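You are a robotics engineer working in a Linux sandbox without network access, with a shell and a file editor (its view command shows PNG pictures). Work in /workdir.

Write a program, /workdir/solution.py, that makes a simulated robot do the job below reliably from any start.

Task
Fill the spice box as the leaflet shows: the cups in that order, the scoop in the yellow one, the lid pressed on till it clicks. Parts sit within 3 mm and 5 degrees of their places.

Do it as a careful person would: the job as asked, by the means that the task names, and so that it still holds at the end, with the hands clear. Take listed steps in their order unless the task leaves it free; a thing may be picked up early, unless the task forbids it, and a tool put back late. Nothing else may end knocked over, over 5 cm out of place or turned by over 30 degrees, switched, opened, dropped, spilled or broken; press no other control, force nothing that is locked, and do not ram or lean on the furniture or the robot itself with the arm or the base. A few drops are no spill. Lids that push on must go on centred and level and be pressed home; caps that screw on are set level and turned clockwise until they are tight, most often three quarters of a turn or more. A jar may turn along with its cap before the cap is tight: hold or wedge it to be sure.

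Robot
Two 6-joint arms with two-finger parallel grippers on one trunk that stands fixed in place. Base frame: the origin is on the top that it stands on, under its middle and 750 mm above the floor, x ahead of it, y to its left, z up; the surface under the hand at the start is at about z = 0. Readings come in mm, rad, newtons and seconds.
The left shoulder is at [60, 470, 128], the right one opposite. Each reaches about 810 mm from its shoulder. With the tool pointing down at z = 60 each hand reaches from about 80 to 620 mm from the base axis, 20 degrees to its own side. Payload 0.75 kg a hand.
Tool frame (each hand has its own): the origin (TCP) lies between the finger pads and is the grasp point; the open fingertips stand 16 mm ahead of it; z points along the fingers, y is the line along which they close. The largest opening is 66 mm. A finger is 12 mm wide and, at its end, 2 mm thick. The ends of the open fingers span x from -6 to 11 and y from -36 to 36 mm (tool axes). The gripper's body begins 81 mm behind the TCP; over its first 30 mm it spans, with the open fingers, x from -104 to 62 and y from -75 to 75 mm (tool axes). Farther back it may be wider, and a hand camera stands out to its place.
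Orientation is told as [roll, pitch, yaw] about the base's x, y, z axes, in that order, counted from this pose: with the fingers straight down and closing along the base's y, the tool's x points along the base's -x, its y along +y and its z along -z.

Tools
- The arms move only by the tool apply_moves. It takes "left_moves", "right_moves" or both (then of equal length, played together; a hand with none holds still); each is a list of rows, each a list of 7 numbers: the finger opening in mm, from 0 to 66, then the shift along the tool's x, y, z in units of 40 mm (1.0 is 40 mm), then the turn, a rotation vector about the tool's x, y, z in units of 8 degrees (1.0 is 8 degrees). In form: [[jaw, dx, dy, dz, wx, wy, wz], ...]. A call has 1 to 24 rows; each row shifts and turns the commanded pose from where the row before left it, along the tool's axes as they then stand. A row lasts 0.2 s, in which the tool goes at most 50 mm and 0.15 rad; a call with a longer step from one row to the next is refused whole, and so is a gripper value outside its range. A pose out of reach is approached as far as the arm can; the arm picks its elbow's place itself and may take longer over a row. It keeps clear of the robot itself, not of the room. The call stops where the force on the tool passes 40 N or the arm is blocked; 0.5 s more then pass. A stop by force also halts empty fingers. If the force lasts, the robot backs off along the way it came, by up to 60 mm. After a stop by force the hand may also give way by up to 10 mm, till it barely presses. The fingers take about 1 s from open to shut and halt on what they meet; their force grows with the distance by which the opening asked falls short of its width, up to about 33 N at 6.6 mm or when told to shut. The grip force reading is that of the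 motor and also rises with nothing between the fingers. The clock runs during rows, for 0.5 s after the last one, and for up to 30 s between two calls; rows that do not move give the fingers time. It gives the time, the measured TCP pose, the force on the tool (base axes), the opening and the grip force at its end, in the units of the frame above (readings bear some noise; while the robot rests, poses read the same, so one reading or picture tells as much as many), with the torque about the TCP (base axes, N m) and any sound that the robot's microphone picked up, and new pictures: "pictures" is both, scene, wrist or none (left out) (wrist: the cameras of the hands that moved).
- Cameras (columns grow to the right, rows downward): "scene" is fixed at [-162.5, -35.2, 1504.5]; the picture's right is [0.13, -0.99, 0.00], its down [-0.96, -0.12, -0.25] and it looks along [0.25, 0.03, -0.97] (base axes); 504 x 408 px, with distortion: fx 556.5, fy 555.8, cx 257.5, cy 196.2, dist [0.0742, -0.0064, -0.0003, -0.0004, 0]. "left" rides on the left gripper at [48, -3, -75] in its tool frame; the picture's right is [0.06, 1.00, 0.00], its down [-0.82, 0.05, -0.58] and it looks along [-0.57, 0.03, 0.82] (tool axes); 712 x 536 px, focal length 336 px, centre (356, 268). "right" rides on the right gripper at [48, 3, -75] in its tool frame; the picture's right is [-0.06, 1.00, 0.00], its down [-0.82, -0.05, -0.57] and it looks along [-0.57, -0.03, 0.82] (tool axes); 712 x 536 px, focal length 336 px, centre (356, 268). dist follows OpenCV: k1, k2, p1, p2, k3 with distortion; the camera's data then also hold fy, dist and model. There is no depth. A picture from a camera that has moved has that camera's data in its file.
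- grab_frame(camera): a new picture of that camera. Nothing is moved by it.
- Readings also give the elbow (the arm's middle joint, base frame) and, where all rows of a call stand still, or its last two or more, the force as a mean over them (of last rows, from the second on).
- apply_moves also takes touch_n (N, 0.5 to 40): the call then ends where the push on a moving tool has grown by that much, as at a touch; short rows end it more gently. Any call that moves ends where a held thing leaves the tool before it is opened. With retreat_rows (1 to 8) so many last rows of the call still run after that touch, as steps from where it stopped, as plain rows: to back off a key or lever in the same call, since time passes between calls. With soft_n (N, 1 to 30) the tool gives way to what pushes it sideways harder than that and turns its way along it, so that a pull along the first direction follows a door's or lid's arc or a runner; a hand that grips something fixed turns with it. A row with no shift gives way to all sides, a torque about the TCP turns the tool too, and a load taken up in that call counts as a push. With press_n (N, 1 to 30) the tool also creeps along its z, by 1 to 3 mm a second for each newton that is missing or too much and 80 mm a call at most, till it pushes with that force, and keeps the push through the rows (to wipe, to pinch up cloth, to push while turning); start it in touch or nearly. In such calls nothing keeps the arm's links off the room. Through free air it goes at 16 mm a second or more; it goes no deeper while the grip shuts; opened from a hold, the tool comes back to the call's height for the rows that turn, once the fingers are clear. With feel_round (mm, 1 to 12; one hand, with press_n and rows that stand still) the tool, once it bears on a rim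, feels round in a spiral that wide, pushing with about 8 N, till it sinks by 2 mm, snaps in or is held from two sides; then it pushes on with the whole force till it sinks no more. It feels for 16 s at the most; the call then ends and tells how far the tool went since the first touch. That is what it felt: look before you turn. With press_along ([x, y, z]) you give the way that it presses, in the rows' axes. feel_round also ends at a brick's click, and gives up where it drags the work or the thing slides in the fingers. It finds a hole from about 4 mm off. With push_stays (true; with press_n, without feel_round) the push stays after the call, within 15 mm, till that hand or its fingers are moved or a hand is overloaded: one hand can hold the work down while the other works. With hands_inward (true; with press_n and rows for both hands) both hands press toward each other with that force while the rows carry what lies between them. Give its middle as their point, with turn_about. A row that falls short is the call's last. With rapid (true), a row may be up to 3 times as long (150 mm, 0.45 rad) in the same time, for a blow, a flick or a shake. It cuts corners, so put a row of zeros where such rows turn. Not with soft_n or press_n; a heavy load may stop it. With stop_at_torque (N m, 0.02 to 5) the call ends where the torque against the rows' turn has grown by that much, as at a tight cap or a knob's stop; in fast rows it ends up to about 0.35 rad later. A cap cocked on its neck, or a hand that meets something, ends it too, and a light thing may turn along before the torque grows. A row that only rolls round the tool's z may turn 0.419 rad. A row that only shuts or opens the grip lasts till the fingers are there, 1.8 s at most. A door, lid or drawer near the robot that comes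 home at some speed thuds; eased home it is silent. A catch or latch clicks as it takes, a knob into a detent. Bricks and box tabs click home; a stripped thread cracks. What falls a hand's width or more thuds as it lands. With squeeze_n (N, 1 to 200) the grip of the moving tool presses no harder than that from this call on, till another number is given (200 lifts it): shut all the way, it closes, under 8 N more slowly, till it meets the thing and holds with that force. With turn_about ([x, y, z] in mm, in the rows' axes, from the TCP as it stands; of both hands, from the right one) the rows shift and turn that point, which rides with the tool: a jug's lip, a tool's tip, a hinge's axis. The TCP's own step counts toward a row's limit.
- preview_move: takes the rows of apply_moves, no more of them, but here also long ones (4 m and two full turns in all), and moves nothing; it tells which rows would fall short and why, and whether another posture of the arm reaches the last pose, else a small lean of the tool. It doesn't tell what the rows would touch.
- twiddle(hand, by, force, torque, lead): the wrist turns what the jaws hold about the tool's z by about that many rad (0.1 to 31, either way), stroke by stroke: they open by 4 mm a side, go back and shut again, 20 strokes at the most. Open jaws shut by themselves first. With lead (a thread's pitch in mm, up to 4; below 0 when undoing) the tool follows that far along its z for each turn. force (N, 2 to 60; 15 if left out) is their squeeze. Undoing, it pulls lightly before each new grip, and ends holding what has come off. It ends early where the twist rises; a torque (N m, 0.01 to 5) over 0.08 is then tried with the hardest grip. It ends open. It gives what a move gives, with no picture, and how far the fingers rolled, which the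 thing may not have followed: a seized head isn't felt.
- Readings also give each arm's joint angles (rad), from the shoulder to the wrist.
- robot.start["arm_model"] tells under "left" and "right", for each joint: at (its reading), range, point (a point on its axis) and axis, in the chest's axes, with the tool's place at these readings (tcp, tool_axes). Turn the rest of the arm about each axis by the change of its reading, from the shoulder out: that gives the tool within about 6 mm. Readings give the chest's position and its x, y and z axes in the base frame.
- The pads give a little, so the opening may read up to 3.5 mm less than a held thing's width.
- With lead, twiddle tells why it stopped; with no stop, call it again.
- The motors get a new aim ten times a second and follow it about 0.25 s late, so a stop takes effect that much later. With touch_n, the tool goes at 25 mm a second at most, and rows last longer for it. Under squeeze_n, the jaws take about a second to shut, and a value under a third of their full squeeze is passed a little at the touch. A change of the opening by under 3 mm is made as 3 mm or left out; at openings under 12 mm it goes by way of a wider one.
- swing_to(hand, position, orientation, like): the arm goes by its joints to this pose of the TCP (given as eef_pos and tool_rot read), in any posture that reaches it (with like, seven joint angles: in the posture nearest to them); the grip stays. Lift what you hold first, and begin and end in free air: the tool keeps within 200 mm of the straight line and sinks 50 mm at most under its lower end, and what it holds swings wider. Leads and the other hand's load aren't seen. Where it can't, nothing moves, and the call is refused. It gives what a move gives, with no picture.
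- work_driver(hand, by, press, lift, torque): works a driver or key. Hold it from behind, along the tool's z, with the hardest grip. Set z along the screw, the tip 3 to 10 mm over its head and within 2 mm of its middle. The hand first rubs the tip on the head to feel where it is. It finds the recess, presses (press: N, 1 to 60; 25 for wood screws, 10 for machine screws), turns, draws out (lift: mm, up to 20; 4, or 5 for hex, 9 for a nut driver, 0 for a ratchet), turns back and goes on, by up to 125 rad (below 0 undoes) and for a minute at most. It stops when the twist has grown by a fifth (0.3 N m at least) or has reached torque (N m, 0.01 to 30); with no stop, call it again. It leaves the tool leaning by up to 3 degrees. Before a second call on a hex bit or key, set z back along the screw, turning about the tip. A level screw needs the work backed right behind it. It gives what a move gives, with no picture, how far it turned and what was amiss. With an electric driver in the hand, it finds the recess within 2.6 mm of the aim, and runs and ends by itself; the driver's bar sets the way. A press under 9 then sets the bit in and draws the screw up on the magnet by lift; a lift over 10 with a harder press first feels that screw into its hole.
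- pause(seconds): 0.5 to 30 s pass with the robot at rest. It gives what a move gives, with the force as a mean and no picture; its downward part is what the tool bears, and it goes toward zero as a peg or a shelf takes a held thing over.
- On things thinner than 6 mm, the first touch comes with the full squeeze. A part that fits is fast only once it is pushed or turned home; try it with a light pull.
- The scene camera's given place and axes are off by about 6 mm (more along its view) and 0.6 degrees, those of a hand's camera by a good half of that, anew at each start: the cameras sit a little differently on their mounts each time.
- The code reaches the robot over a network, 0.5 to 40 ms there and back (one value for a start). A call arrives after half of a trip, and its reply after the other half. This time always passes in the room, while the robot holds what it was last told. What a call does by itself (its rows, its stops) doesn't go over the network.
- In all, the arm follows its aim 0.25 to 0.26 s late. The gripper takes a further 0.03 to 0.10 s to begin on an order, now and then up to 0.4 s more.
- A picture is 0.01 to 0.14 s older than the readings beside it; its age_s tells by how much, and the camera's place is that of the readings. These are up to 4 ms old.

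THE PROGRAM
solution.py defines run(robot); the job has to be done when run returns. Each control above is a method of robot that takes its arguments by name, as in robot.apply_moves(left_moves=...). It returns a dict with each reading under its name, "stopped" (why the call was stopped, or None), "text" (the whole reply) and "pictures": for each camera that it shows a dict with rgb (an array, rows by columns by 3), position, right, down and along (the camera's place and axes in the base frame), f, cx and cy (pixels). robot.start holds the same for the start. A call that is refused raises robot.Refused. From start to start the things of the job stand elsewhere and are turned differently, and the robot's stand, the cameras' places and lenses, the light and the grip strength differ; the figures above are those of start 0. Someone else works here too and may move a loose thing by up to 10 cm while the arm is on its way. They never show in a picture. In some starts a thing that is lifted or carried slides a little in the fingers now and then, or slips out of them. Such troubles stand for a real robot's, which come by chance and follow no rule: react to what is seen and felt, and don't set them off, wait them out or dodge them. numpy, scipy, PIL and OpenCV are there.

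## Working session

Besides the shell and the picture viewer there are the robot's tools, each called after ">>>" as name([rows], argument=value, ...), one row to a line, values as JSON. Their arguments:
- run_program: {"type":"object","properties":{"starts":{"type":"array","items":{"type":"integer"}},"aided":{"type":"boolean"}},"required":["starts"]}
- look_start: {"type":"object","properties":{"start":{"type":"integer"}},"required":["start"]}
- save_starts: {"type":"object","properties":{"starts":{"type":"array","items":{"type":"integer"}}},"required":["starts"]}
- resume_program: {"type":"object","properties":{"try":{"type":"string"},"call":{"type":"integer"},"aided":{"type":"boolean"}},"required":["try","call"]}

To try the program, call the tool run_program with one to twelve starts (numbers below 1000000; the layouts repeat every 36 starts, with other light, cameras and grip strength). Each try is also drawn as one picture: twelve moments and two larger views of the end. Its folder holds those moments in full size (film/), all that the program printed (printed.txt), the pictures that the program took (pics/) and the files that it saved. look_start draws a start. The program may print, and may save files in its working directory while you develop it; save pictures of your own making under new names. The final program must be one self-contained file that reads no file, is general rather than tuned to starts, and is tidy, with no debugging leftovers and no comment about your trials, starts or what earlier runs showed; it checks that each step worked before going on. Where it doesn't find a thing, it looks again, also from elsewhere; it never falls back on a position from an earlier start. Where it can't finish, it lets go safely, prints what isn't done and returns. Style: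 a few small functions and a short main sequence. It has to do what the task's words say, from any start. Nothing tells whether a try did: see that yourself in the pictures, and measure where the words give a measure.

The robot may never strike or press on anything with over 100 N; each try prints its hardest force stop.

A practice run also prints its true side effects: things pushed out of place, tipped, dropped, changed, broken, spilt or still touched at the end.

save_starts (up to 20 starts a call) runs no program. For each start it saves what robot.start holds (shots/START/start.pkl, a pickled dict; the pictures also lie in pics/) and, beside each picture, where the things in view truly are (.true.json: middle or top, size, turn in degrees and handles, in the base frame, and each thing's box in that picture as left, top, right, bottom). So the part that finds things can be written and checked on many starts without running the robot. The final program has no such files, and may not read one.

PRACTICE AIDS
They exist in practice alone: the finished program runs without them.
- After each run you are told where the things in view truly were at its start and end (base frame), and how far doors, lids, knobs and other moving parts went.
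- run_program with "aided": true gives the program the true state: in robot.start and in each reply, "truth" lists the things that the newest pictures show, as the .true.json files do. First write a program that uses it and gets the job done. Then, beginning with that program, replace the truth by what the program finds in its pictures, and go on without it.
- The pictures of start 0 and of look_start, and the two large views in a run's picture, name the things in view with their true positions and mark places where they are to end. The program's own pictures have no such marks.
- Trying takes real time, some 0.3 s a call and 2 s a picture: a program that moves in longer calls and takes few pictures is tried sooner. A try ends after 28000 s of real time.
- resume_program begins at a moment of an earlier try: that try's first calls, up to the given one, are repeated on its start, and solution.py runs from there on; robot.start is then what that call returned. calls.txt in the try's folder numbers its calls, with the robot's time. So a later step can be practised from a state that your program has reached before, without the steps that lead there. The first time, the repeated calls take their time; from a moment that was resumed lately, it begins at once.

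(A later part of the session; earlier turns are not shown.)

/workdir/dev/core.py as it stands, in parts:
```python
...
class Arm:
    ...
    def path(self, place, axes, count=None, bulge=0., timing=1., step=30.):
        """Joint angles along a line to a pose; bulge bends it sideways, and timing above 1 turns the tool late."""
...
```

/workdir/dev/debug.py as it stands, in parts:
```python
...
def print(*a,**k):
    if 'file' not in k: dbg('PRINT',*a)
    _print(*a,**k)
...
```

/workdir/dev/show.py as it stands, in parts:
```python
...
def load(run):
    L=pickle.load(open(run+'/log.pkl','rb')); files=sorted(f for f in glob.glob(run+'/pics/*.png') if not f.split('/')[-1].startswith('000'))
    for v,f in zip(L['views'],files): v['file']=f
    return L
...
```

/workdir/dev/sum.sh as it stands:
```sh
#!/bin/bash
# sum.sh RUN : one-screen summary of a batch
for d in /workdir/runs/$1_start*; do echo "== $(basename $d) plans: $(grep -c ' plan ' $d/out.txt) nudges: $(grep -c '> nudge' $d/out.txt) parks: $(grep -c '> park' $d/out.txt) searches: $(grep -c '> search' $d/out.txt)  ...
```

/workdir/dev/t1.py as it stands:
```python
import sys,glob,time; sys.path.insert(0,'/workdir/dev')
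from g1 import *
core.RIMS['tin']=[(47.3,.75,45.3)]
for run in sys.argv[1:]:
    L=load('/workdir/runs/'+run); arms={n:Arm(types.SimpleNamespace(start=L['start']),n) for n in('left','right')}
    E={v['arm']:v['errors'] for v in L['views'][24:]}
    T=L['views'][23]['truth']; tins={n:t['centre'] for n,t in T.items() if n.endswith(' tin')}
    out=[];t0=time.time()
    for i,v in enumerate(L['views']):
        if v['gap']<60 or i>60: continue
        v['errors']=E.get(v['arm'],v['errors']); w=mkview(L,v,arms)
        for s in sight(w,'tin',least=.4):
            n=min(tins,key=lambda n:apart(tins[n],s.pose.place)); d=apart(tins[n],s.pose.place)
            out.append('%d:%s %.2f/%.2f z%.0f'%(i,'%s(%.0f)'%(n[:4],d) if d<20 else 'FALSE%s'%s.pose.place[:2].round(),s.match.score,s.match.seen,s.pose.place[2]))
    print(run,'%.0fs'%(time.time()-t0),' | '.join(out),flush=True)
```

>>> run_program(starts=[49,85,44,47,54,91,60,67,65,105], aided=true)

```text
start 49: the program ran to its end; ended at 807 s after 520 calls; force stops 2, the hardest at 40 N; side effects: none; picture: runs/025_start49/film.png
truly, at the start (base frame, mm): turmeric cup middle [160.0, -202.0, 20.0], turned 150.0 degrees; chilli cup middle [349.0, 259.0, 20.0], turned -141.0 degrees; salt cup middle [186.0, -295.0, 20.0], turned 109.0 degrees; cardamom cup middle [155.0, -7.0, 20.0], turned 56.0 degrees; lentil cup middle [476.0, 257.0, 20.0], turned 76.0 degrees; mustard cup middle [188.0, 331.0, 20.0], turned -82.0 degrees; cumin cup middle [162.0, 123.0, 20.0], turned -42.0 degrees; spice scoop middle [191.0, -457.0, 5.0], turned -20.0 degrees; spice box lid middle [342.0, -279.0, 18.0], turned -97.0 degrees; spice box middle [310.0, -25.0, 23.0], turned -90.0 degrees; spice box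 leaflet middle [584.0, -25.0, 133.0], turned -90.0 degrees; stew tin middle [361.0, -550.0, 23.0], turned -90.0 degrees; rice tin middle [231.0, -540.0, 23.0], turned -90.0 degrees; pan lid middle [570.0, 435.0, 106.0], turned -94.0 degrees
truly, at the end (base frame, mm): turmeric cup middle [311.0, -26.0, 24.0], turned 135.0 degrees; chilli cup middle [368.0, -27.0, 24.0], turned 119.0 degrees; salt cup middle [339.0, -75.0, 24.0], turned -167.0 degrees; cardamom cup middle [282.0, -75.0, 24.0], turned 48.0 degrees; lentil cup middle [251.0, -27.0, 24.0], turned -104.0 degrees; mustard cup middle [282.0, 23.0, 24.0], turned -88.0 degrees; cumin cup middle [338.0, 24.0, 24.0], turned -78.0 degrees; spice scoop middle [310.0, -27.0, 36.0], turned -89.0 degrees; spice box lid middle [310.0, -26.0, 52.0], turned -67.0 degrees; pan lid middle [570.0, 435.0, 106.0], turned -94.0 degrees; stew tin middle [361.0, -550.0, 23.0], turned -90.0 degrees; clear tub middle [570.0, 435.0, 50.0], turned -94.0 degrees; rice tin middle [231.0, -541.0, 23.0], turned -90.0 degrees; tiffin lid middle [483.0, -605.0, 18.0], turned -90.0 degrees; dal tin middle [376.0, -680.0, 23.0], turned -90.0 degrees; tiffin carrier middle [237.0, -680.0, 70.0], turned -90.0 degrees
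cardamom: stopped in row 6 (right hand): the held thing left the tool; the commanded pose is now the measured one
chilli: stopped in row 7 (left hand): the held thing left the tool; the commanded pose is now the measured one
scoop: stopped in row 3 (right hand): the force on the tool passed its limit at 40 N (the readings are from after the stop); the commanded pose is now the measured one
scoop: stopped in row 1 (right hand): the force on the tool passed its limit at 40 N (the readings are from after the stop); the commanded pose is now the measured one

start 85: the program ran to its end; ended at 746 s after 492 calls; force stops 2, the hardest at 47 N; side effects: none; picture: runs/025_start85/film.png
truly, at the start (base frame, mm): turmeric cup middle [160.0, -202.0, 20.0], turned 150.0 degrees; chilli cup middle [349.0, 259.0, 20.0], turned -141.0 degrees; salt cup middle [186.0, -295.0, 20.0], turned 109.0 degrees; cardamom cup middle [155.0, -7.0, 20.0], turned 56.0 degrees; lentil cup middle [476.0, 257.0, 20.0], turned 76.0 degrees; mustard cup middle [188.0, 331.0, 20.0], turned -82.0 degrees; cumin cup middle [162.0, 123.0, 20.0], turned -42.0 degrees; spice scoop middle [191.0, -457.0, 5.0], turned -20.0 degrees; spice box lid middle [342.0, -279.0, 18.0], turned -97.0 degrees; spice box middle [310.0, -25.0, 23.0], turned -90.0 degrees; spice box leaflet middle [584.0, -25.0, 133.0], turned -90.0 degrees; rice tin middle [231.0, -540.0, 23.0], turned -90.0 degrees; stew tin middle [361.0, -550.0, 23.0], turned -90.0 degrees
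truly, at the end (base frame, mm): turmeric cup middle [310.0, -26.0, 24.0], turned 135.0 degrees; chilli cup middle [367.0, -26.0, 24.0], turned 93.0 degrees; salt cup middle [338.0, -76.0, 24.0], turned -167.0 degrees; cardamom cup middle [282.0, -75.0, 24.0], turned 80.0 degrees; lentil cup middle [251.0, -27.0, 24.0], turned -105.0 degrees; mustard cup middle [281.0, 23.0, 24.0], turned -88.0 degrees; cumin cup middle [337.0, 23.0, 24.0], turned -79.0 degrees; spice scoop middle [310.0, -27.0, 36.0], turned -90.0 degrees; spice box lid middle [310.0, -27.0, 52.0], turned -66.0 degrees; pan lid middle [570.0, 435.0, 106.0], turned -94.0 degrees; stew tin middle [361.0, -550.0, 23.0], turned -90.0 degrees; clear tub middle [570.0, 435.0, 50.0], turned -94.0 degrees; rice tin middle [231.0, -541.0, 23.0], turned -90.0 degrees; tiffin lid middle [483.0, -605.0, 18.0], turned -90.0 degrees; dal tin middle [376.0, -680.0, 23.0], turned -90.0 degrees; tiffin carrier middle [237.0, -680.0, 70.0], turned -90.0 degrees
scoop: stopped in row 3 (right hand): the force on the tool passed its limit at 47 N (the readings are from after the stop); the commanded pose is now the measured one
scoop: stopped in row 3 (right hand): the force on the tool passed its limit at 41 N (the readings are from after the stop); the commanded pose is now the measured one

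start 44: the program ran to its end; ended at 762 s after 480 calls; force stops 0; side effects: none; picture: runs/025_start44/film.png
truly, at the start (base frame, mm): turmeric cup middle [102.0, -331.0, 20.0], turned -67.0 degrees; chilli cup middle [384.0, 256.0, 20.0], turned -27.0 degrees; salt cup middle [368.0, -438.0, 20.0], turned 101.0 degrees; cardamom cup middle [338.0, 146.0, 20.0], turned -119.0 degrees; lentil cup middle [96.0, 310.0, 20.0], turned -131.0 degrees; mustard cup middle [204.0, 254.0, 20.0], turned -81.0 degrees; cumin cup middle [130.0, 43.0, 20.0], turned 150.0 degrees; spice scoop middle [182.0, -403.0, 5.0], turned 78.0 degrees; spice box lid middle [363.0, -249.0, 18.0], turned -95.0 degrees; pan lid middle [570.0, 435.0, 106.0], turned -94.0 degrees; clear tub middle [570.0, 435.0, 50.0], turned -94.0 degrees; stew tin middle [361.0, -550.0, 23.0], turned -90.0 degrees; tiffin lid middle [483.0, -605.0, 18.0], turned -90.0 degrees; rice tin middle [231.0, -540.0, 23.0], turned -90.0 degrees; dal tin middle [376.0, -680.0, 23.0], turned -90.0 degrees; tiffin carrier middle [237.0, -680.0, 70.0], turned -90.0 degrees
truly, at the end (base frame, mm): turmeric cup middle [311.0, -24.0, 24.0], turned -125.0 degrees; chilli cup middle [366.0, -25.0, 24.0], turned -123.0 degrees; salt cup middle [339.0, -75.0, 24.0], turned -176.0 degrees; cardamom cup middle [280.0, -74.0, 24.0], turned -5.0 degrees; lentil cup middle [251.0, -25.0, 24.0], turned -54.0 degrees; mustard cup middle [280.0, 24.0, 24.0], turned -73.0 degrees; cumin cup middle [338.0, 24.0, 24.0], turned 114.0 degrees; spice scoop middle [310.0, -26.0, 36.0], turned -90.0 degrees; spice box lid middle [310.0, -25.0, 52.0], turned -65.0 degrees; pan lid middle [570.0, 435.0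, 106.0], turned -94.0 degrees; stew tin middle [361.0, -550.0, 23.0], turned -90.0 degrees; clear tub middle [570.0, 435.0, 50.0], turned -94.0 degrees; rice tin middle [231.0, -540.0, 23.0], turned -90.0 degrees; tiffin lid middle [483.0, -605.0, 18.0], turned -90.0 degrees; dal tin middle [376.0, -680.0, 23.0], turned -90.0 degrees; tiffin carrier middle [237.0, -680.0, 70.0], turned -90.0 degrees
scoop: the arm does not get there
scoop: the arm does not get there
scoop: the arm does not get there

start 47: the program ran to its end; ended at 678 s after 418 calls; force stops 0; side effects: none; picture: runs/025_start47/film.png
truly, at the start (base frame, mm): turmeric cup middle [43.0, -247.0, 20.0], turned 54.0 degrees; chilli cup middle [256.0, 316.0, 20.0], turned 23.0 degrees; salt cup middle [108.0, -66.0, 20.0], turned -170.0 degrees; cardamom cup middle [120.0, 73.0, 20.0], turned 114.0 degrees; lentil cup middle [308.0, 472.0, 20.0], turned 66.0 degrees; mustard cup middle [152.0, 294.0, 20.0], turned 67.0 degrees; cumin cup middle [406.0, 332.0, 20.0], turned 56.0 degrees; spice scoop middle [422.0, -99.0, 5.0], turned 22.0 degrees; spice box lid middle [384.0, -256.0, 18.0], turned 180.0 degrees; spice box middle [310.0, 75.0, 23.0], turned -90.0 degrees; spice box leaflet middle [584.0, 75.0, 133.0], turned -90.0 degrees; pan lid middle [570.0, 535.0, 106.0], turned -94.0 degrees; clear tub middle [570.0, 535.0, 50.0], turned -94.0 degrees; stew tin middle [361.0, -450.0, 23.0], turned -90.0 degrees; rice tin middle [231.0, -440.0, 23.0], turned -90.0 degrees
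truly, at the end (base frame, mm): turmeric cup middle [310.0, 74.0, 24.0], turned -96.0 degrees; chilli cup middle [367.0, 74.0, 24.0], turned -103.0 degrees; salt cup middle [338.0, 24.0, 24.0], turned -147.0 degrees; cardamom cup middle [281.0, 24.0, 24.0], turned 108.0 degrees; lentil cup middle [251.0, 73.0, 24.0], turned 66.0 degrees; mustard cup middle [280.0, 122.0, 24.0], turned 76.0 degrees; cumin cup middle [338.0, 123.0, 24.0], turned -10.0 degrees; spice scoop middle [310.0, 74.0, 36.0], turned -89.0 degrees; spice box lid middle [309.0, 73.0, 52.0], turned 29.0 degrees; stew tin middle [361.0, -450.0, 23.0], turned -90.0 degrees; pan lid middle [570.0, 535.0, 106.0], turned -94.0 degrees; tiffin lid middle [483.0, -505.0, 18.0], turned -90.0 degrees; dal tin middle [376.0, -580.0, 23.0], turned -90.0 degrees; rice tin middle [231.0, -440.0, 23.0], turned -90.0 degrees; clear tub middle [570.0, 535.0, 50.0], turned -94.0 degrees; tiffin carrier middle [237.0, -580.0, 70.0], turned -90.0 degrees

start 54: the program ran to its end; ended at 867 s after 543 calls; force stops 0; side effects: none; picture: runs/025_start54/film.png
truly, at the start (base frame, mm): turmeric cup middle [167.0, -171.0, 20.0], turned -37.0 degrees; chilli cup middle [382.0, 223.0, 20.0], turned -9.0 degrees; salt cup middle [153.0, 127.0, 20.0], turned 20.0 degrees; cardamom cup middle [274.0, 284.0, 20.0], turned 85.0 degrees; lentil cup middle [25.0, 189.0, 20.0], turned -142.0 degrees; mustard cup middle [342.0, 402.0, 20.0], turned -128.0 degrees; cumin cup middle [437.0, 360.0, 20.0], turned 144.0 degrees; spice scoop middle [493.0, -261.0, 5.0], turned -132.0 degrees; spice box lid middle [318.0, -145.0, 18.0], turned -90.0 degrees; spice box middle [310.0, 75.0, 23.0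], turned -90.0 degrees; spice box leaflet middle [584.0, 75.0, 133.0], turned -90.0 degrees
truly, at the end (base frame, mm): turmeric cup middle [309.0, 72.0, 24.0], turned 128.0 degrees; chilli cup middle [367.0, 73.0, 24.0], turned -148.0 degrees; salt cup middle [339.0, 24.0, 24.0], turned 44.0 degrees; cardamom cup middle [281.0, 22.0, 24.0], turned -174.0 degrees; lentil cup middle [252.0, 73.0, 24.0], turned -52.0 degrees; mustard cup middle [282.0, 122.0, 24.0], turned -164.0 degrees; cumin cup middle [339.0, 122.0, 24.0], turned -172.0 degrees; spice scoop middle [309.0, 74.0, 36.0], turned -90.0 degrees; spice box lid middle [310.0, 72.0, 52.0], turned 164.0 degrees; stew tin middle [361.0, -450.0, 23.0], turned -90.0 degrees; pan lid middle [570.0, 535.0, 106.0], turned -94.0 degrees; tiffin lid middle [483.0, -505.0, 18.0], turned -90.0 degrees; dal tin middle [376.0, -580.0, 23.0], turned -90.0 degrees; rice tin middle [231.0, -440.0, 23.0], turned -90.0 degrees; clear tub middle [570.0, 535.0, 50.0], turned -94.0 degrees; tiffin carrier middle [237.0, -580.0, 70.0], turned -90.0 degrees

start 91: the program ran to its end; ended at 664 s after 433 calls; force stops 0; side effects: none; picture: runs/025_start91/film.png
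truly, at the start (base frame, mm): turmeric cup middle [263.0, -270.0, 20.0], turned 45.0 degrees; chilli cup middle [330.0, 334.0, 20.0], turned 112.0 degrees; salt cup middle [215.0, -178.0, 20.0], turned -94.0 degrees; cardamom cup middle [125.0, 16.0, 20.0], turned 160.0 degrees; lentil cup middle [367.0, 201.0, 20.0], turned 116.0 degrees; mustard cup middle [179.0, 257.0, 20.0], turned 20.0 degrees; cumin cup middle [156.0, 125.0, 20.0], turned -152.0 degrees; spice scoop middle [180.0, -342.0, 5.0], turned -94.0 degrees; spice box lid middle [434.0, -383.0, 18.0], turned 84.0 degrees; spice box middle [310.0, -25.0, 23.0], turned -90.0 degrees; spice box leaflet middle [541.0, 42.0, 133.0], turned -93.0 degrees; stew tin middle [361.0, -550.0, 23.0], turned -90.0 degrees; rice tin middle [231.0, -540.0, 23.0], turned -90.0 degrees; tiffin lid middle [483.0, -605.0, 18.0], turned -90.0 degrees; dal tin middle [376.0, -680.0, 23.0], turned -90.0 degrees; tiffin carrier middle [237.0, -680.0, 70.0], turned -90.0 degrees
truly, at the end (base frame, mm): turmeric cup middle [310.0, -26.0, 24.0], turned 60.0 degrees; chilli cup middle [366.0, -28.0, 24.0], turned -29.0 degrees; salt cup middle [337.0, -76.0, 24.0], turned -25.0 degrees; cardamom cup middle [279.0, -76.0, 24.0], turned -161.0 degrees; lentil cup middle [253.0, -27.0, 24.0], turned 160.0 degrees; mustard cup middle [281.0, 23.0, 24.0], turned 29.0 degrees; cumin cup middle [338.0, 23.0, 24.0], turned 170.0 degrees; spice scoop middle [309.0, -25.0, 36.0], turned -90.0 degrees; spice box lid middle [309.0, -27.0, 52.0], turned -21.0 degrees; pan lid middle [570.0, 435.0, 106.0], turned -94.0 degrees; stew tin middle [361.0, -550.0, 23.0], turned -90.0 degrees; clear tub middle [570.0, 435.0, 50.0], turned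 -94.0 degrees; rice tin middle [231.0, -540.0, 23.0], turned -90.0 degrees; tiffin lid middle [483.0, -605.0, 18.0], turned -90.0 degrees; dal tin middle [376.0, -680.0, 23.0], turned -90.0 degrees; tiffin carrier middle [237.0, -680.0, 70.0], turned -90.0 degrees

start 60: the program ran to its end; ended at 688 s after 449 calls; force stops 0; side effects: none; picture: runs/025_start60/film.png
truly, at the start (base frame, mm): turmeric cup middle [158.0, -126.0, 20.0], turned 116.0 degrees; chilli cup middle [418.0, 223.0, 20.0], turned -157.0 degrees; salt cup middle [276.0, -420.0, 20.0], turned -90.0 degrees; cardamom cup middle [115.0, 105.0, 20.0], turned 25.0 degrees; lentil cup middle [303.0, 150.0, 20.0], turned -94.0 degrees; mustard cup middle [304.0, 247.0, 20.0], turned -104.0 degrees; cumin cup middle [353.0, 339.0, 20.0], turned 29.0 degrees; spice scoop middle [449.0, -90.0, 5.0], turned 76.0 degrees; spice box lid middle [361.0, -260.0, 18.0], turned -87.0 degrees; spice box middle [311.0, -25.0, 23.0], turned -90.0 degrees; spice box leaflet middle [584.0, -25.0, 133.0], turned -90.0 degrees; stew tin middle [361.0, -550.0, 23.0], turned -90.0 degrees; tiffin lid middle [483.0, -605.0, 18.0], turned -90.0 degrees; rice tin middle [231.0, -540.0, 23.0], turned -90.0 degrees; dal tin middle [376.0, -680.0, 23.0], turned -90.0 degrees; tiffin carrier middle [237.0, -680.0, 70.0], turned -90.0 degrees
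truly, at the end (base frame, mm): turmeric cup middle [310.0, -26.0, 24.0], turned 100.0 degrees; chilli cup middle [367.0, -26.0, 24.0], turned -166.0 degrees; salt cup middle [340.0, -75.0, 24.0], turned 25.0 degrees; cardamom cup middle [282.0, -75.0, 24.0], turned 140.0 degrees; lentil cup middle [254.0, -25.0, 24.0], turned -49.0 degrees; mustard cup middle [282.0, 23.0, 24.0], turned -110.0 degrees; cumin cup middle [339.0, 24.0, 24.0], turned -52.0 degrees; spice scoop middle [310.0, -25.0, 36.0], turned -89.0 degrees; spice box lid middle [310.0, -26.0, 52.0], turned -57.0 degrees; pan lid middle [570.0, 435.0, 106.0], turned -94.0 degrees; stew tin middle [361.0, -550.0, 23.0], turned -90.0 degrees; clear tub middle [570.0, 435.0, 50.0], turned -94.0 degrees; rice tin middle [231.0, -540.0, 23.0], turned -90.0 degrees; tiffin lid middle [483.0, -605.0, 18.0], turned -90.0 degrees; dal tin middle [376.0, -680.0, 23.0], turned -90.0 degrees; tiffin carrier middle [237.0, -680.0, 70.0], turned -90.0 degrees

start 67: the program ran to its end; ended at 758 s after 478 calls; force stops 0; side effects: none; picture: runs/025_start67/film.png
truly, at the start (base frame, mm): turmeric cup middle [144.0, -81.0, 20.0], turned 120.0 degrees; chilli cup middle [90.0, 313.0, 20.0], turned -45.0 degrees; salt cup middle [194.0, -245.0, 20.0], turned -83.0 degrees; cardamom cup middle [158.0, 182.0, 20.0], turned -142.0 degrees; lentil cup middle [444.0, 261.0, 20.0], turned -158.0 degrees; mustard cup middle [157.0, 21.0, 20.0], turned 19.0 degrees; cumin cup middle [258.0, 145.0, 20.0], turned -179.0 degrees; spice scoop middle [113.0, -348.0, 5.0], turned -16.0 degrees; spice box lid middle [366.0, -233.0, 18.0], turned -90.0 degrees; spice box middle [310.0,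 -25.0, 23.0], turned -90.0 degrees; spice box leaflet middle [584.0, -25.0, 133.0], turned -90.0 degrees; stew tin middle [361.0, -550.0, 23.0], turned -90.0 degrees; rice tin middle [231.0, -540.0, 23.0], turned -90.0 degrees; pan lid middle [570.0, 435.0, 106.0], turned -94.0 degrees; clear tub middle [570.0, 435.0, 50.0], turned -94.0 degrees
truly, at the end (base frame, mm): turmeric cup middle [310.0, -26.0, 24.0], turned 112.0 degrees; chilli cup middle [368.0, -26.0, 24.0], turned -143.0 degrees; salt cup middle [339.0, -75.0, 24.0], turned -15.0 degrees; cardamom cup middle [282.0, -75.0, 24.0], turned -13.0 degrees; lentil cup middle [252.0, -25.0, 24.0], turned 22.0 degrees; mustard cup middle [282.0, 24.0, 24.0], turned 43.0 degrees; cumin cup middle [339.0, 24.0, 24.0], turned 130.0 degrees; spice scoop middle [311.0, -26.0, 36.0], turned -90.0 degrees; spice box lid middle [310.0, -25.0, 52.0], turned -75.0 degrees; pan lid middle [570.0, 435.0, 106.0], turned -94.0 degrees; stew tin middle [361.0, -550.0, 23.0], turned -90.0 degrees; clear tub middle [570.0, 435.0, 50.0], turned -94.0 degrees; rice tin middle [231.0, -540.0, 23.0], turned -90.0 degrees; tiffin lid middle [483.0, -605.0, 18.0], turned -90.0 degrees; dal tin middle [376.0, -680.0, 23.0], turned -90.0 degrees; tiffin carrier middle [237.0, -680.0, 70.0], turned -90.0 degrees

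start 65: the program ran to its end; ended at 712 s after 456 calls; force stops 0; side effects: none; picture: runs/025_start65/film.png
truly, at the start (base frame, mm): turmeric cup middle [138.0, 47.0, 20.0], turned -16.0 degrees; chilli cup middle [141.0, 253.0, 20.0], turned -22.0 degrees; salt cup middle [84.0, -335.0, 20.0], turned 21.0 degrees; cardamom cup middle [133.0, -100.0, 20.0], turned 137.0 degrees; lentil cup middle [196.0, 155.0, 20.0], turned -172.0 degrees; mustard cup middle [357.0, 124.0, 20.0], turned -54.0 degrees; cumin cup middle [286.0, 331.0, 20.0], turned -66.0 degrees; spice scoop middle [255.0, -426.0, 5.0], turned 138.0 degrees; spice box lid middle [336.0, -265.0, 18.0], turned -72.0 degrees; spice box middle [311.0, -25.0, 23.0], turned -90.0 degrees; spice box leaflet middle [584.0, -25.0, 133.0], turned -90.0 degrees; pan lid middle [570.0, 435.0, 106.0], turned -94.0 degrees
truly, at the end (base frame, mm): turmeric cup middle [310.0, -25.0, 24.0], turned -32.0 degrees; chilli cup middle [367.0, -25.0, 24.0], turned -119.0 degrees; salt cup middle [339.0, -73.0, 24.0], turned 120.0 degrees; cardamom cup middle [281.0, -76.0, 24.0], turned 131.0 degrees; lentil cup middle [252.0, -26.0, 24.0], turned -113.0 degrees; mustard cup middle [281.0, 24.0, 24.0], turned -45.0 degrees; cumin cup middle [338.0, 25.0, 24.0], turned -148.0 degrees; spice scoop middle [309.0, -25.0, 36.0], turned -89.0 degrees; spice box lid middle [310.0, -25.0, 52.0], turned -42.0 degrees; pan lid middle [570.0, 435.0, 106.0], turned -94.0 degrees; stew tin middle [361.0, -550.0, 23.0], turned -90.0 degrees; clear tub middle [570.0, 435.0, 50.0], turned -94.0 degrees; rice tin middle [231.0, -540.0, 23.0], turned -90.0 degrees; tiffin lid middle [483.0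, -605.0, 18.0], turned -90.0 degrees; dal tin middle [376.0, -680.0, 23.0], turned -90.0 degrees; tiffin carrier middle [237.0, -680.0, 70.0], turned -90.0 degrees

start 105: the program ran to its end; ended at 775 s after 486 calls; force stops 0; side effects: none; picture: runs/025_start105/film.png
truly, at the start (base frame, mm): chilli cup middle [331.0, 229.0, 20.0], turned 41.0 degrees; salt cup middle [87.0, -333.0, 20.0], turned -13.0 degrees; cardamom cup middle [285.0, 335.0, 20.0], turned -119.0 degrees; lentil cup middle [184.0, 281.0, 20.0], turned 177.0 degrees; mustard cup middle [207.0, 433.0, 20.0], turned 173.0 degrees; cumin cup middle [381.0, 349.0, 20.0], turned -42.0 degrees; spice scoop middle [179.0, -71.0, 5.0], turned -138.0 degrees; spice box lid middle [353.0, -253.0, 18.0], turned 105.0 degrees; spice box middle [310.0, 75.0, 23.0], turned -90.0 degrees; spice box leaflet middle [584.0, 75.0, 133.0], turned -90.0 degrees; pan lid middle [570.0, 535.0, 106.0], turned -94.0 degrees; clear tub middle [570.0, 535.0, 50.0], turned -94.0 degrees
truly, at the end (base frame, mm): turmeric cup middle [309.0, 69.0, 24.0], turned 171.0 degrees; chilli cup middle [365.0, 71.0, 24.0], turned -86.0 degrees; salt cup middle [337.0, 21.0, 24.0], turned -50.0 degrees; cardamom cup middle [279.0, 21.0, 24.0], turned -20.0 degrees; lentil cup middle [250.0, 70.0, 24.0], turned -154.0 degrees; mustard cup middle [280.0, 120.0, 24.0], turned 137.0 degrees; cumin cup middle [338.0, 121.0, 24.0], turned -123.0 degrees; spice scoop middle [309.0, 70.0, 36.0], turned -90.0 degrees; spice box lid middle [308.0, 71.0, 52.0], turned -15.0 degrees; stew tin middle [361.0, -450.0, 23.0], turned -90.0 degrees; pan lid middle [570.0, 535.0, 106.0], turned -94.0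 degrees; tiffin lid middle [483.0, -505.0, 18.0], turned -90.0 degrees; dal tin middle [376.0, -580.0, 23.0], turned -90.0 degrees; rice tin middle [231.0, -440.0, 23.0], turned -90.0 degrees; clear tub middle [570.0, 535.0, 50.0], turned -94.0 degrees; tiffin leaflet middle [587.0, -805.0, 133.0], turned -90.0 degrees
```

```bash
cd /workdir; dev/sum.sh 025; awk '/put_in scoop/,/put_in lid/' runs/025_start85/out.txt | cut -c1-170 | head -70
```

```text
== 025_start105 plans: 11 nudges: 2 parks: 1 searches: 1 snap at: press 16 snap
 775 #486 END turm[ 1. -2.] card[-0.4 -0.4] salt[ 0.4 -0.4] chil[-0.2 0.] cumi[1.4 0.4] must[ 0.6 -0.6] lent[-0.8 -1.] scoo[ 1. -1.] yaw -90 lid[0. 0.]
== 025_start44 plans: 15 nudges: 0 parks: 2 searches: 1 snap at: press 16 snap
 600 #380 PRINT scoop: the arm does not get there
 612 #386 PRINT scoop: the arm does not get there
 624 #391 PRINT scoop: the arm does not get there
 762 #480 END turm[1. 1.] card[-1.4 0.6] salt[ 0.4 -0.4] chil[-1.2 0.] cumi[-0.6 -0.6] must[-1.4 -0.6] lent[-1.8 -0.] scoo[ 0. -1.] yaw -90 lid[0. 0.]
== 025_start47 plans: 10 nudges: 0 parks: 1 searches: 0 snap at: press 20 snap
 678 #418 END turm[1. 1.] card[0.6 0.6] salt[0.4 0.6] chil[0.8 1.] cumi[0.4 0.4] must[-0.4 -0.6] lent[-0.8 -0.] scoo[1. 1.] yaw -89 lid[0. 0.]
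== 025_start49 plans: 14 nudges: 0 parks: 0 searches: 3 snap at: press 20 snap
 257 #141 PRINT cardamom: stopped in row 6 (right hand): the held thing left the tool; the commanded pose is now the measured one
 380 #228 PRINT chilli: stopped in row 7 (left hand): the held thing left the tool; the commanded pose is now the measured one
 627 #406 PRINT scoop: stopped in row 3 (right hand): the force on the tool passed its limit at 40 N (the readings are from after the stop); the commanded pose is now the measured one
 656 #425 PRINT scoop: stopped in row 1 (right hand): the force on the tool passed its limit at 40 N (the readings are from after the stop); the commanded pose is now the measured one
 807 #520 END turm[1. 0.] card[0.6 0.6] salt[0.4 0.6] chil[ 0.8 -1.] cumi[-0.6 0.4] must[ 0.6 -0.6] lent[-1.8 -1.] scoo[ 0. -1.] yaw -89 lid[0. 0.]
== 025_start54 plans: 11 nudges: 4 parks: 0 searches: 1 snap at: press 16 snap
 867 #543 END turm[-1. 0.] card[-0.4 -0.4] salt[0.4 1.6] chil[-0.2 1.] cumi[0.4 0.4] must[0.6 0.4] lent[-0.8 1.] scoo[-1. 2.] yaw -90 lid[0. 0.]
== 025_start60 plans: 9 nudges: 2 parks: 0 searches: 0 snap at: press 16 snap
 688 #449 END turm[0. 0.] card[0.6 0.6] salt[1.4 0.6] chil[-0.2 0.] cumi[0.4 0.4] must[ 0.6 -0.6] lent[1.2 1.] scoo[0. 1.] yaw -89 lid[0. 0.]
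== 025_start65 plans: 10 nudges: 3 parks: 1 searches: 0 snap at: press 16 snap
 712 #456 END turm[0. 0.] card[-0.4 -1.4] salt[0.4 1.6] chil[-0.2 0.] cumi[-0.6 0.4] must[-0.4 -0.6] lent[-0.8 -1.] scoo[-1. 0.] yaw -89 lid[0. 0.]
== 025_start67 plans: 12 nudges: 2 parks: 1 searches: 1 snap at: press 16 snap
 758 #478 END turm[ 0. -1.] card[ 0.6 -0.4] salt[ 0.4 -0.4] chil[ 0.8 -1.] cumi[ 0.4 -0.6] must[ 0.6 -0.6] lent[-0.8 -0.] scoo[ 1. -1.] yaw -90 lid[0. 0.]
== 025_start85 plans: 13 nudges: 1 parks: 1 searches: 0 snap at: press 20 snap
 564 #371 PRINT scoop: stopped in row 3 (right hand): the force on the tool passed its limit at 47 N (the readings are from after the stop); the commanded pose is now the measured one
 596 #392 PRINT scoop: stopped in row 3 (right hand): the force on the tool passed its limit at 41 N (the readings are from after the stop); the commanded pose is now the measured one
 746 #492 END turm[0. 1.] card[0.6 1.6] salt[-0.6 0.6] chil[-0.2 1.] cumi[-1.6 0.4] must[-0.4 0.4] lent[-1.8 -0.] scoo[0. 0.] yaw -90 lid[0. 0.]
== 025_start91 plans: 9 nudges: 2 parks: 0 searches: 0 snap at: press 24 snap
 664 #433 END turm[1. 1.] card[-1.4 0.6] salt[-0.6 0.6] chil[-0.2 -1.] cumi[0.4 0.4] must[0.6 0.4] lent[ 1.2 -0.] scoo[0. 2.] yaw -90 lid[0. 0.]
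 545 #358  > put_in scoop
 545 #358   plan scoop cost 4.5 right lean 24 flip False yaws [-21. -90.] from [ 195. -456.    0.] to [317. -24.  31.]
 545 #358   > approach scoop
 550 #359    follow  r 21 [ 210.8 -460.3  106.5] e [ 2.4  0.6 -3.5] x [ -5 -10  -3   0  19  -4] --+-+- F [6.2, 0.4, -1.0]
 552 #361    look view 58 right
 552 #361    note scoo[3.5 1.6] yaw -21.1/-20.0
 554 #362    follow  r 4 [ 208.9 -461.    75.7] e [ 0.8 -0.4 -2.7] x [ 2 -5 -5  0 15 -2] -+++-- F [0.8, 1.4, 4.2]
 555 #364    look view 59 right
 555 #364    note scoo[3.5 1.5] yaw -21.1/-20.0
 557 #365    grip (24.0,) gap 23.8 0.0 [ 208.3 -461.    74.6] F [-0.1, -0.7, 2.1]
 558 #366    follow ~ r 2 [ 209.3 -461.2   67.3] e [ 1.2 -0.2  0.6] x [  1 -11  -2   1  15   3] -+++-- F [0.3, -0.4, 4.5]
 559 #367    follow ~ r 2 [ 208.7 -460.6   59.8] e [0.8 0.2 0.4] x [-2 -9 -1  2 15  1] -+++-- F [0.3, -0.7, 4.8]
 560 #368    follow ~ r 2 [ 207.9 -460.4   52. ] e [-0.1  0.4  0.2] x [  0 -13   2  -1  12   2] -+++-- F [-0.1, 1.3, 5.8]
 561 #369    follow ~ r 2 [ 206.8 -460.4   44.5] e [-1.  -0.1  0.4] x [  0 -13   2   0   6   2] -+++-- F [0.4, 0.2, 4.7]
 563 #370    follow ~ r 2 [ 208.5 -460.1   38.2] e [0.6 0.6 1.7] x [ -4  -4   3  -1   3 -11] -+++-- F [-0.7, 1.7, 17.9]
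 564 #371    !! stopped stopped in row 3 (right hand): the force on the tool passed its limit at 47 N (the readings are from after the stop); the commanded pose is now th
 564 #371   PRINT scoop: stopped in row 3 (right hand): the force on the tool passed its limit at 47 N (the readings are from after the stop); the commanded pose is now t
 564 #371   plan scoop cost 9.5 right lean 24 flip True yaws [  9. -60.] from [ 195. -456.    0.] to [ 118. -210.    0.]
 564 #371   > approach scoop
 573 #372    follow  r 8 [ 208.8 -459.1  106.6] e [ 0.1 -0.7  1.6] x [-5  6  3  7 -4  8] +---++ F [2.0, -0.3, -6.5]
 574 #373    grip (66,) gap 65.9 0.0 [ 208.8 -459.2  107.6] F [3.5, -0.6, -4.5]
 577 #375    follow  r 6 [ 211.  -454.5  109.6] e [-0.3  0.8 -0.4] x [-2  1 -2 -3  1 -3] +++-++ F [0.3, -1.0, 1.3]
 578 #377    look view 60 right
 578 #377    note scoo[3.2 1.4] yaw -20.7/-20.0
 581 #378    follow  r 5 [ 211.4 -454.9   79.9] e [0.2 0.1 0.4] x [ 1  1  1 -2 -1  3] +++--+ F [0.9, -0.9, 4.8]
 582 #380    look view 61 right
 582 #380    note scoo[3.6 1.4] yaw -21.0/-20.0
 584 #381    grip (24.0,) gap 23.8 0.1 [ 211.  -455.    79.4] F [-0.1, -0.2, 2.5]
 585 #382    follow ~ r 2 [ 212.4 -454.8   72.1] e [0.9 0.1 0.6] x [ 2  1  3 -3 -1  4] +++--+ F [0.7, -0.2, 4.9]
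 586 #383    follow ~ r 2 [ 211.8 -455.4   64.2] e [ 0.2 -0.3  0.1] x [ 2  4  2 -1  1 12] +++--+ F [0.9, 0.8, 4.5]
 588 #384    follow ~ r 2 [ 211.1 -455.    55.7] e [-0.4  0.6 -0.6] x [-5  2  0  1  2 -5] +++--+ F [1.5, -0.5, 4.9]
 589 #385    follow ~ r 2 [ 211.7 -455.4   48.6] e [ 0.1 -0.2  0.9] x [-1  4  2 -2 -2 -1] -+++-+ F [-0.8, 1.5, 4.0]
 590 #386    follow ~ r 2 [ 211.8 -456.2   40.2] e [-0.1 -0.8 -0.5] x [ 1  5  0  2  2 -1] -++--+ F [0.7, 1.5, 4.3]
 591 #387    follow ~ r 2 [ 212.2 -455.4   31.9] e [ 0.6 -0.4 -0.3] x [ 5 -1  3  1  1  2] +++--+ F [1.5, -0.2, 5.4]
 592 #388    follow ~ r 2 [ 211.  -454.4   24.2] e [-0.2  0.9  0.3] x [-2  2  2  1  0  0] +++--+ F [0.4, 0.7, 4.2]
 593 #389    follow ~ r 2 [ 211.3 -454.3   20.9] e [-0.   1.   1.9] x [-2  9  4 -5 -8  0] +++--+ F [3.6, 2.6, 17.1]
 594 #390    follow ~ r 2 [ 211.2 -454.3   20.8] e [-0.2  1.   1.8] x [ -6  17   4  -8 -16   0] +++--+ F [0.3, 3.8, 26.0]
 596 #391    follow ~ r 2 [ 211.2 -454.4   20.7] e [-0.2  0.9  1.8] x [-13  25   4  -8 -23   2] -++--+ F [-5.5, 6.8, 36.5]
 596 #392    !! stopped stopped in row 3 (right hand): the force on the tool passed its limit at 41 N (the readings are from after the stop); the commanded pose is now th
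 596 #392   PRINT scoop: stopped in row 3 (right hand): the force on the tool passed its limit at 41 N (the readings are from after the stop); the commanded pose is now t
 596 #392   plan scoop cost 9.4 right lean 12 flip True yaws [  9. -60.] from [ 195. -456.    0.] to [ 223. -140.    0.]
 596 #392   > approach scoop
 603 #393    follow  r 9 [ 210.6 -453.6  105. ] e [-0.4  1.   0. ] x [-5 11 -6 -1  6 -6] ---++- F [0.0, 1.3, -7.0]
 605 #394    grip (66,) gap 65.9 0.0 [ 211.  -453.8  105.3] F [1.2, 1.4, -5.5]
 607 #396    follow  r 5 [ 209.5 -458.9  110.3] e [0.5 0.4 0.3] x [-2  1  1 -1  1 -1] --++-- F [7.6, 3.2, 1.9]
 608 #398    look view 62 right
 608 #398    note scoo[3.6 1.7] yaw -21.1/-20.0
 611 #399    follow  r 5 [ 209.6 -458.7   79.9] e [0.6 0.2 1.4] x [-1 -1  6  0 -7 -5] -+++-+ F [1.1, 0.9, 4.6]
 612 #401    look view 63 right
 612 #401    note scoo[3.8 1.7] yaw -21.2/-20.0
 614 #402    grip (24.0,) gap 24.5 0.1 [ 209.2 -458.9   78.6] F [0.8, -1.3, 2.3]
 615 #403    follow ~ r 2 [ 208.7 -459.2   71.6] e [-0.4 -0.3  0.9] x [ 3  1  3 -1 -7 -3] -+++-+ F [0.3, -0.2, 4.2]
 616 #404    follow ~ r 2 [ 208.8 -459.3   63.3] e [-0.3 -0.1 -0.3] x [ 5  6 -1 -2 -2  6] -+++-+ F [-0.5, 1.2, 5.3]
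 618 #405    follow ~ r 2 [ 209.6 -459.1   55.2] e [ 1.   0.  -0.2] x [ 6  7 -1 -3  3  4] -+++-+ F [-0.3, 0.4, 5.1]
 619 #406    follow ~ r 2 [ 208.5 -459.1   48.1] e [-0.9  0.2  0.8] x [ 6 12 -2 -4 -2  3] -+++-+ F [0.5, 0.8, 5.1]
 620 #407    follow ~ r 2 [ 208.7 -459.1   39.7] e [-0.4  0.  -0.4] x [-1  8 -2  2 -4 -5] +++--+ F [0.9, -0.8, 4.7]
 621 #408    follow ~ r 2 [ 210.1 -459.3   32.5] e [ 1.  -0.3  0.7] x [-1  7  2  3 -7 -4] -+++-+ F [-0.4, 1.4, 5.6]
 622 #409    follow ~ r 2 [ 208.5 -458.9   23.3] e [-0.6  0.3 -1.3] x [ 3  3  0 -2 -2  3] -+++-+ F [-0.9, 2.0, 4.7]
 623 #410    follow ~ r 2 [ 209.8 -458.9   18.6] e [0.6 0.1 0.6] x [ 4  2  3 -3 -5  4] -++--+ F [0.0, 1.3, 10.4]
 623 #410    glide True miss [0.5 0.2 0.6] tilt [-0.3  0.1 -0. ]
 625 #411   grip (0, 20) gap 7.0 27.1 [ 210.4 -461.6   18.6] F [3.7, -3.0, 21.0]
 625 #411   > park scoop
 627 #412    follow  r 8 [ 209.3 -461.9   84.5] e [-1.1 -0.1  0. ] x [ 3  6 -4 -2  0  4] ---++- F [2.0, 0.4, -6.3]
 632 #413    follow  r 21 [ 228.9 -154.2   84.7] e [-2.1  0.3  0.2] x [-2  7 -7  3  1 -4] ++-+-+ F [-3.2, -6.5, 0.3]
 634 #414    follow  r 4 [ 229.8 -153.5   75.1] e [-1.  -0.1  1.6] x [-2  7 -3  6 -1 -7] -+++-- F [-0.3, 1.7, 3.8]
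 636 #415    follow  r 7 [ 230.5 -152.9   35.3] e [-0.2 -0.4  2.8] x [ 2 11 -5 -2  3  1] -+++-- F [-2.7, -4.1, 6.9]
 637 #416    follow ~ r 2 [ 231.3 -154.1   27.4] e [-0.6 -1.3  0. ] x [ 5 11 -4  0 -1  4] -+++-- F [-1.1, -4.5, 6.3]
 638 #417    follow ~ r 2 [ 230.6 -150.9   20.3] e [1.7 0.6 0.9] x [ 1 11  0  5 -1 -7] ++++-- F [2.2, -0.6, 7.1]
 639 #418    follow ~ r 2 [ 230.2 -151.    18.7] e [1.2 0.8 0.2] x [ 1  9  4  0 -1  1] +++--- F [1.6, 0.6, 8.7]
 639 #418    glide True miss [-0.1  1.5  0.2] tilt [-0.1 -0.1 -0.8]
```

```bash
cd /workdir; sed -i "s/T=L\['views'\]\[23\]/T=L['views'][25]/; s/L\['views'\]\[24:\]/L['views'][26:]/; s/i>60/i>64/" dev/t1.py; python3 dev/t1.py 025_start85 025_start49 025_start44 025_start60 025_start91 025_start67 | sed 's/[0-9]*:FALSE[^|]*|//g'; python3 - <<'E'
import sys; sys.path.insert(0,'/workdir/dev')
from show import *
L=load('runs/025_start85'); print([v['n'] for v in L['views'][13:17]])
E
```

```text
025_start85 6s 13:stew(4) 0.73/1.00 z-0 | 13:dal (4) 0.73/0.56 z-1 | 14:stew(3) 0.73/1.00 z-3 | 14:dal (3) 0.66/0.55 z0 | 15:stew(2) 0.67/0.70 z-2 |  58:rice(2) 0.71/0.53 z1 | 59:rice(2) 0.63/0.51 z1 | 60:stew(2) 0.62/0.73 z1 | 60:rice(2) 0.66/0.74 z-1 | 61:rice(2) 0.72/0.71 z1 | 62:stew(3) 0.60/0.55 z0 | 62:rice(3) 0.62/0.72 z-0 | 63:rice(3) 0.56/0.51 z0
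025_start49 6s    13:stew(1) 0.87/1.00 z2 | 13:dal (2) 0.76/0.53 z0 | 14:stew(1) 0.75/1.00 z2 | 15:rice(2) 0.71/0.72 z-1 | 15:stew(2) 0.82/0.69 z3 |   64:stew(2) 0.67/0.71 z2 | 64:rice(1) 0.74/0.74 z1
025_start44 6s    13:dal (8) 0.75/1.00 z-1 | 13:stew(8) 0.77/1.00 z-3 | 14:dal (7) 0.62/0.86 z-2 | 14:stew(8) 0.71/1.00 z-0 | 15:stew(9) 0.59/1.00 z-4 | 21:stew(8) 0.65/1.00 z-1 | 25:FALSE[534. -74.] 0.42/0.59 z-1
025_start60 6s  13:dal (2) 0.85/1.00 z1 | 13:stew(4) 0.79/1.00 z-3 | 14:dal (2) 0.81/1.00 z0 | 14:stew(3) 0.78/1.00 z-1 | 15:stew(3) 0.68/1.00 z-3 | 15:rice(2) 0.69/1.00 z-3 |  21:stew(3) 0.78/1.00 z-1 | 25:FALSE[532. -68.] 0.44/0.69 z-3
025_start91 6s 13:dal (1) 0.80/1.00 z-0 | 13:stew(0) 0.88/1.00 z-0 | 14:dal (2) 0.59/1.00 z-2 | 14:stew(1) 0.79/1.00 z-0 | 15:stew(1) 0.81/1.00 z-0 |    25:FALSE[ 523. -104.] 0.47/0.71 z-1
025_start67 6s 13:dal (6) 0.81/0.93 z1 | 13:stew(5) 0.88/1.00 z1 | 14:dal (6) 0.69/1.00 z-1 | 14:stew(6) 0.83/1.00 z1 | 15:stew(5) 0.80/1.00 z1 |   21:stew(6) 0.57/0.89 z-0 | 25:FALSE[532. -77.] 0.47/0.61 z2
[52, 55, 59, 62]
```

```bash
cd /workdir; python3 dev/show.py 025_start85 52 55 59 62
```

```text
(no output)
```

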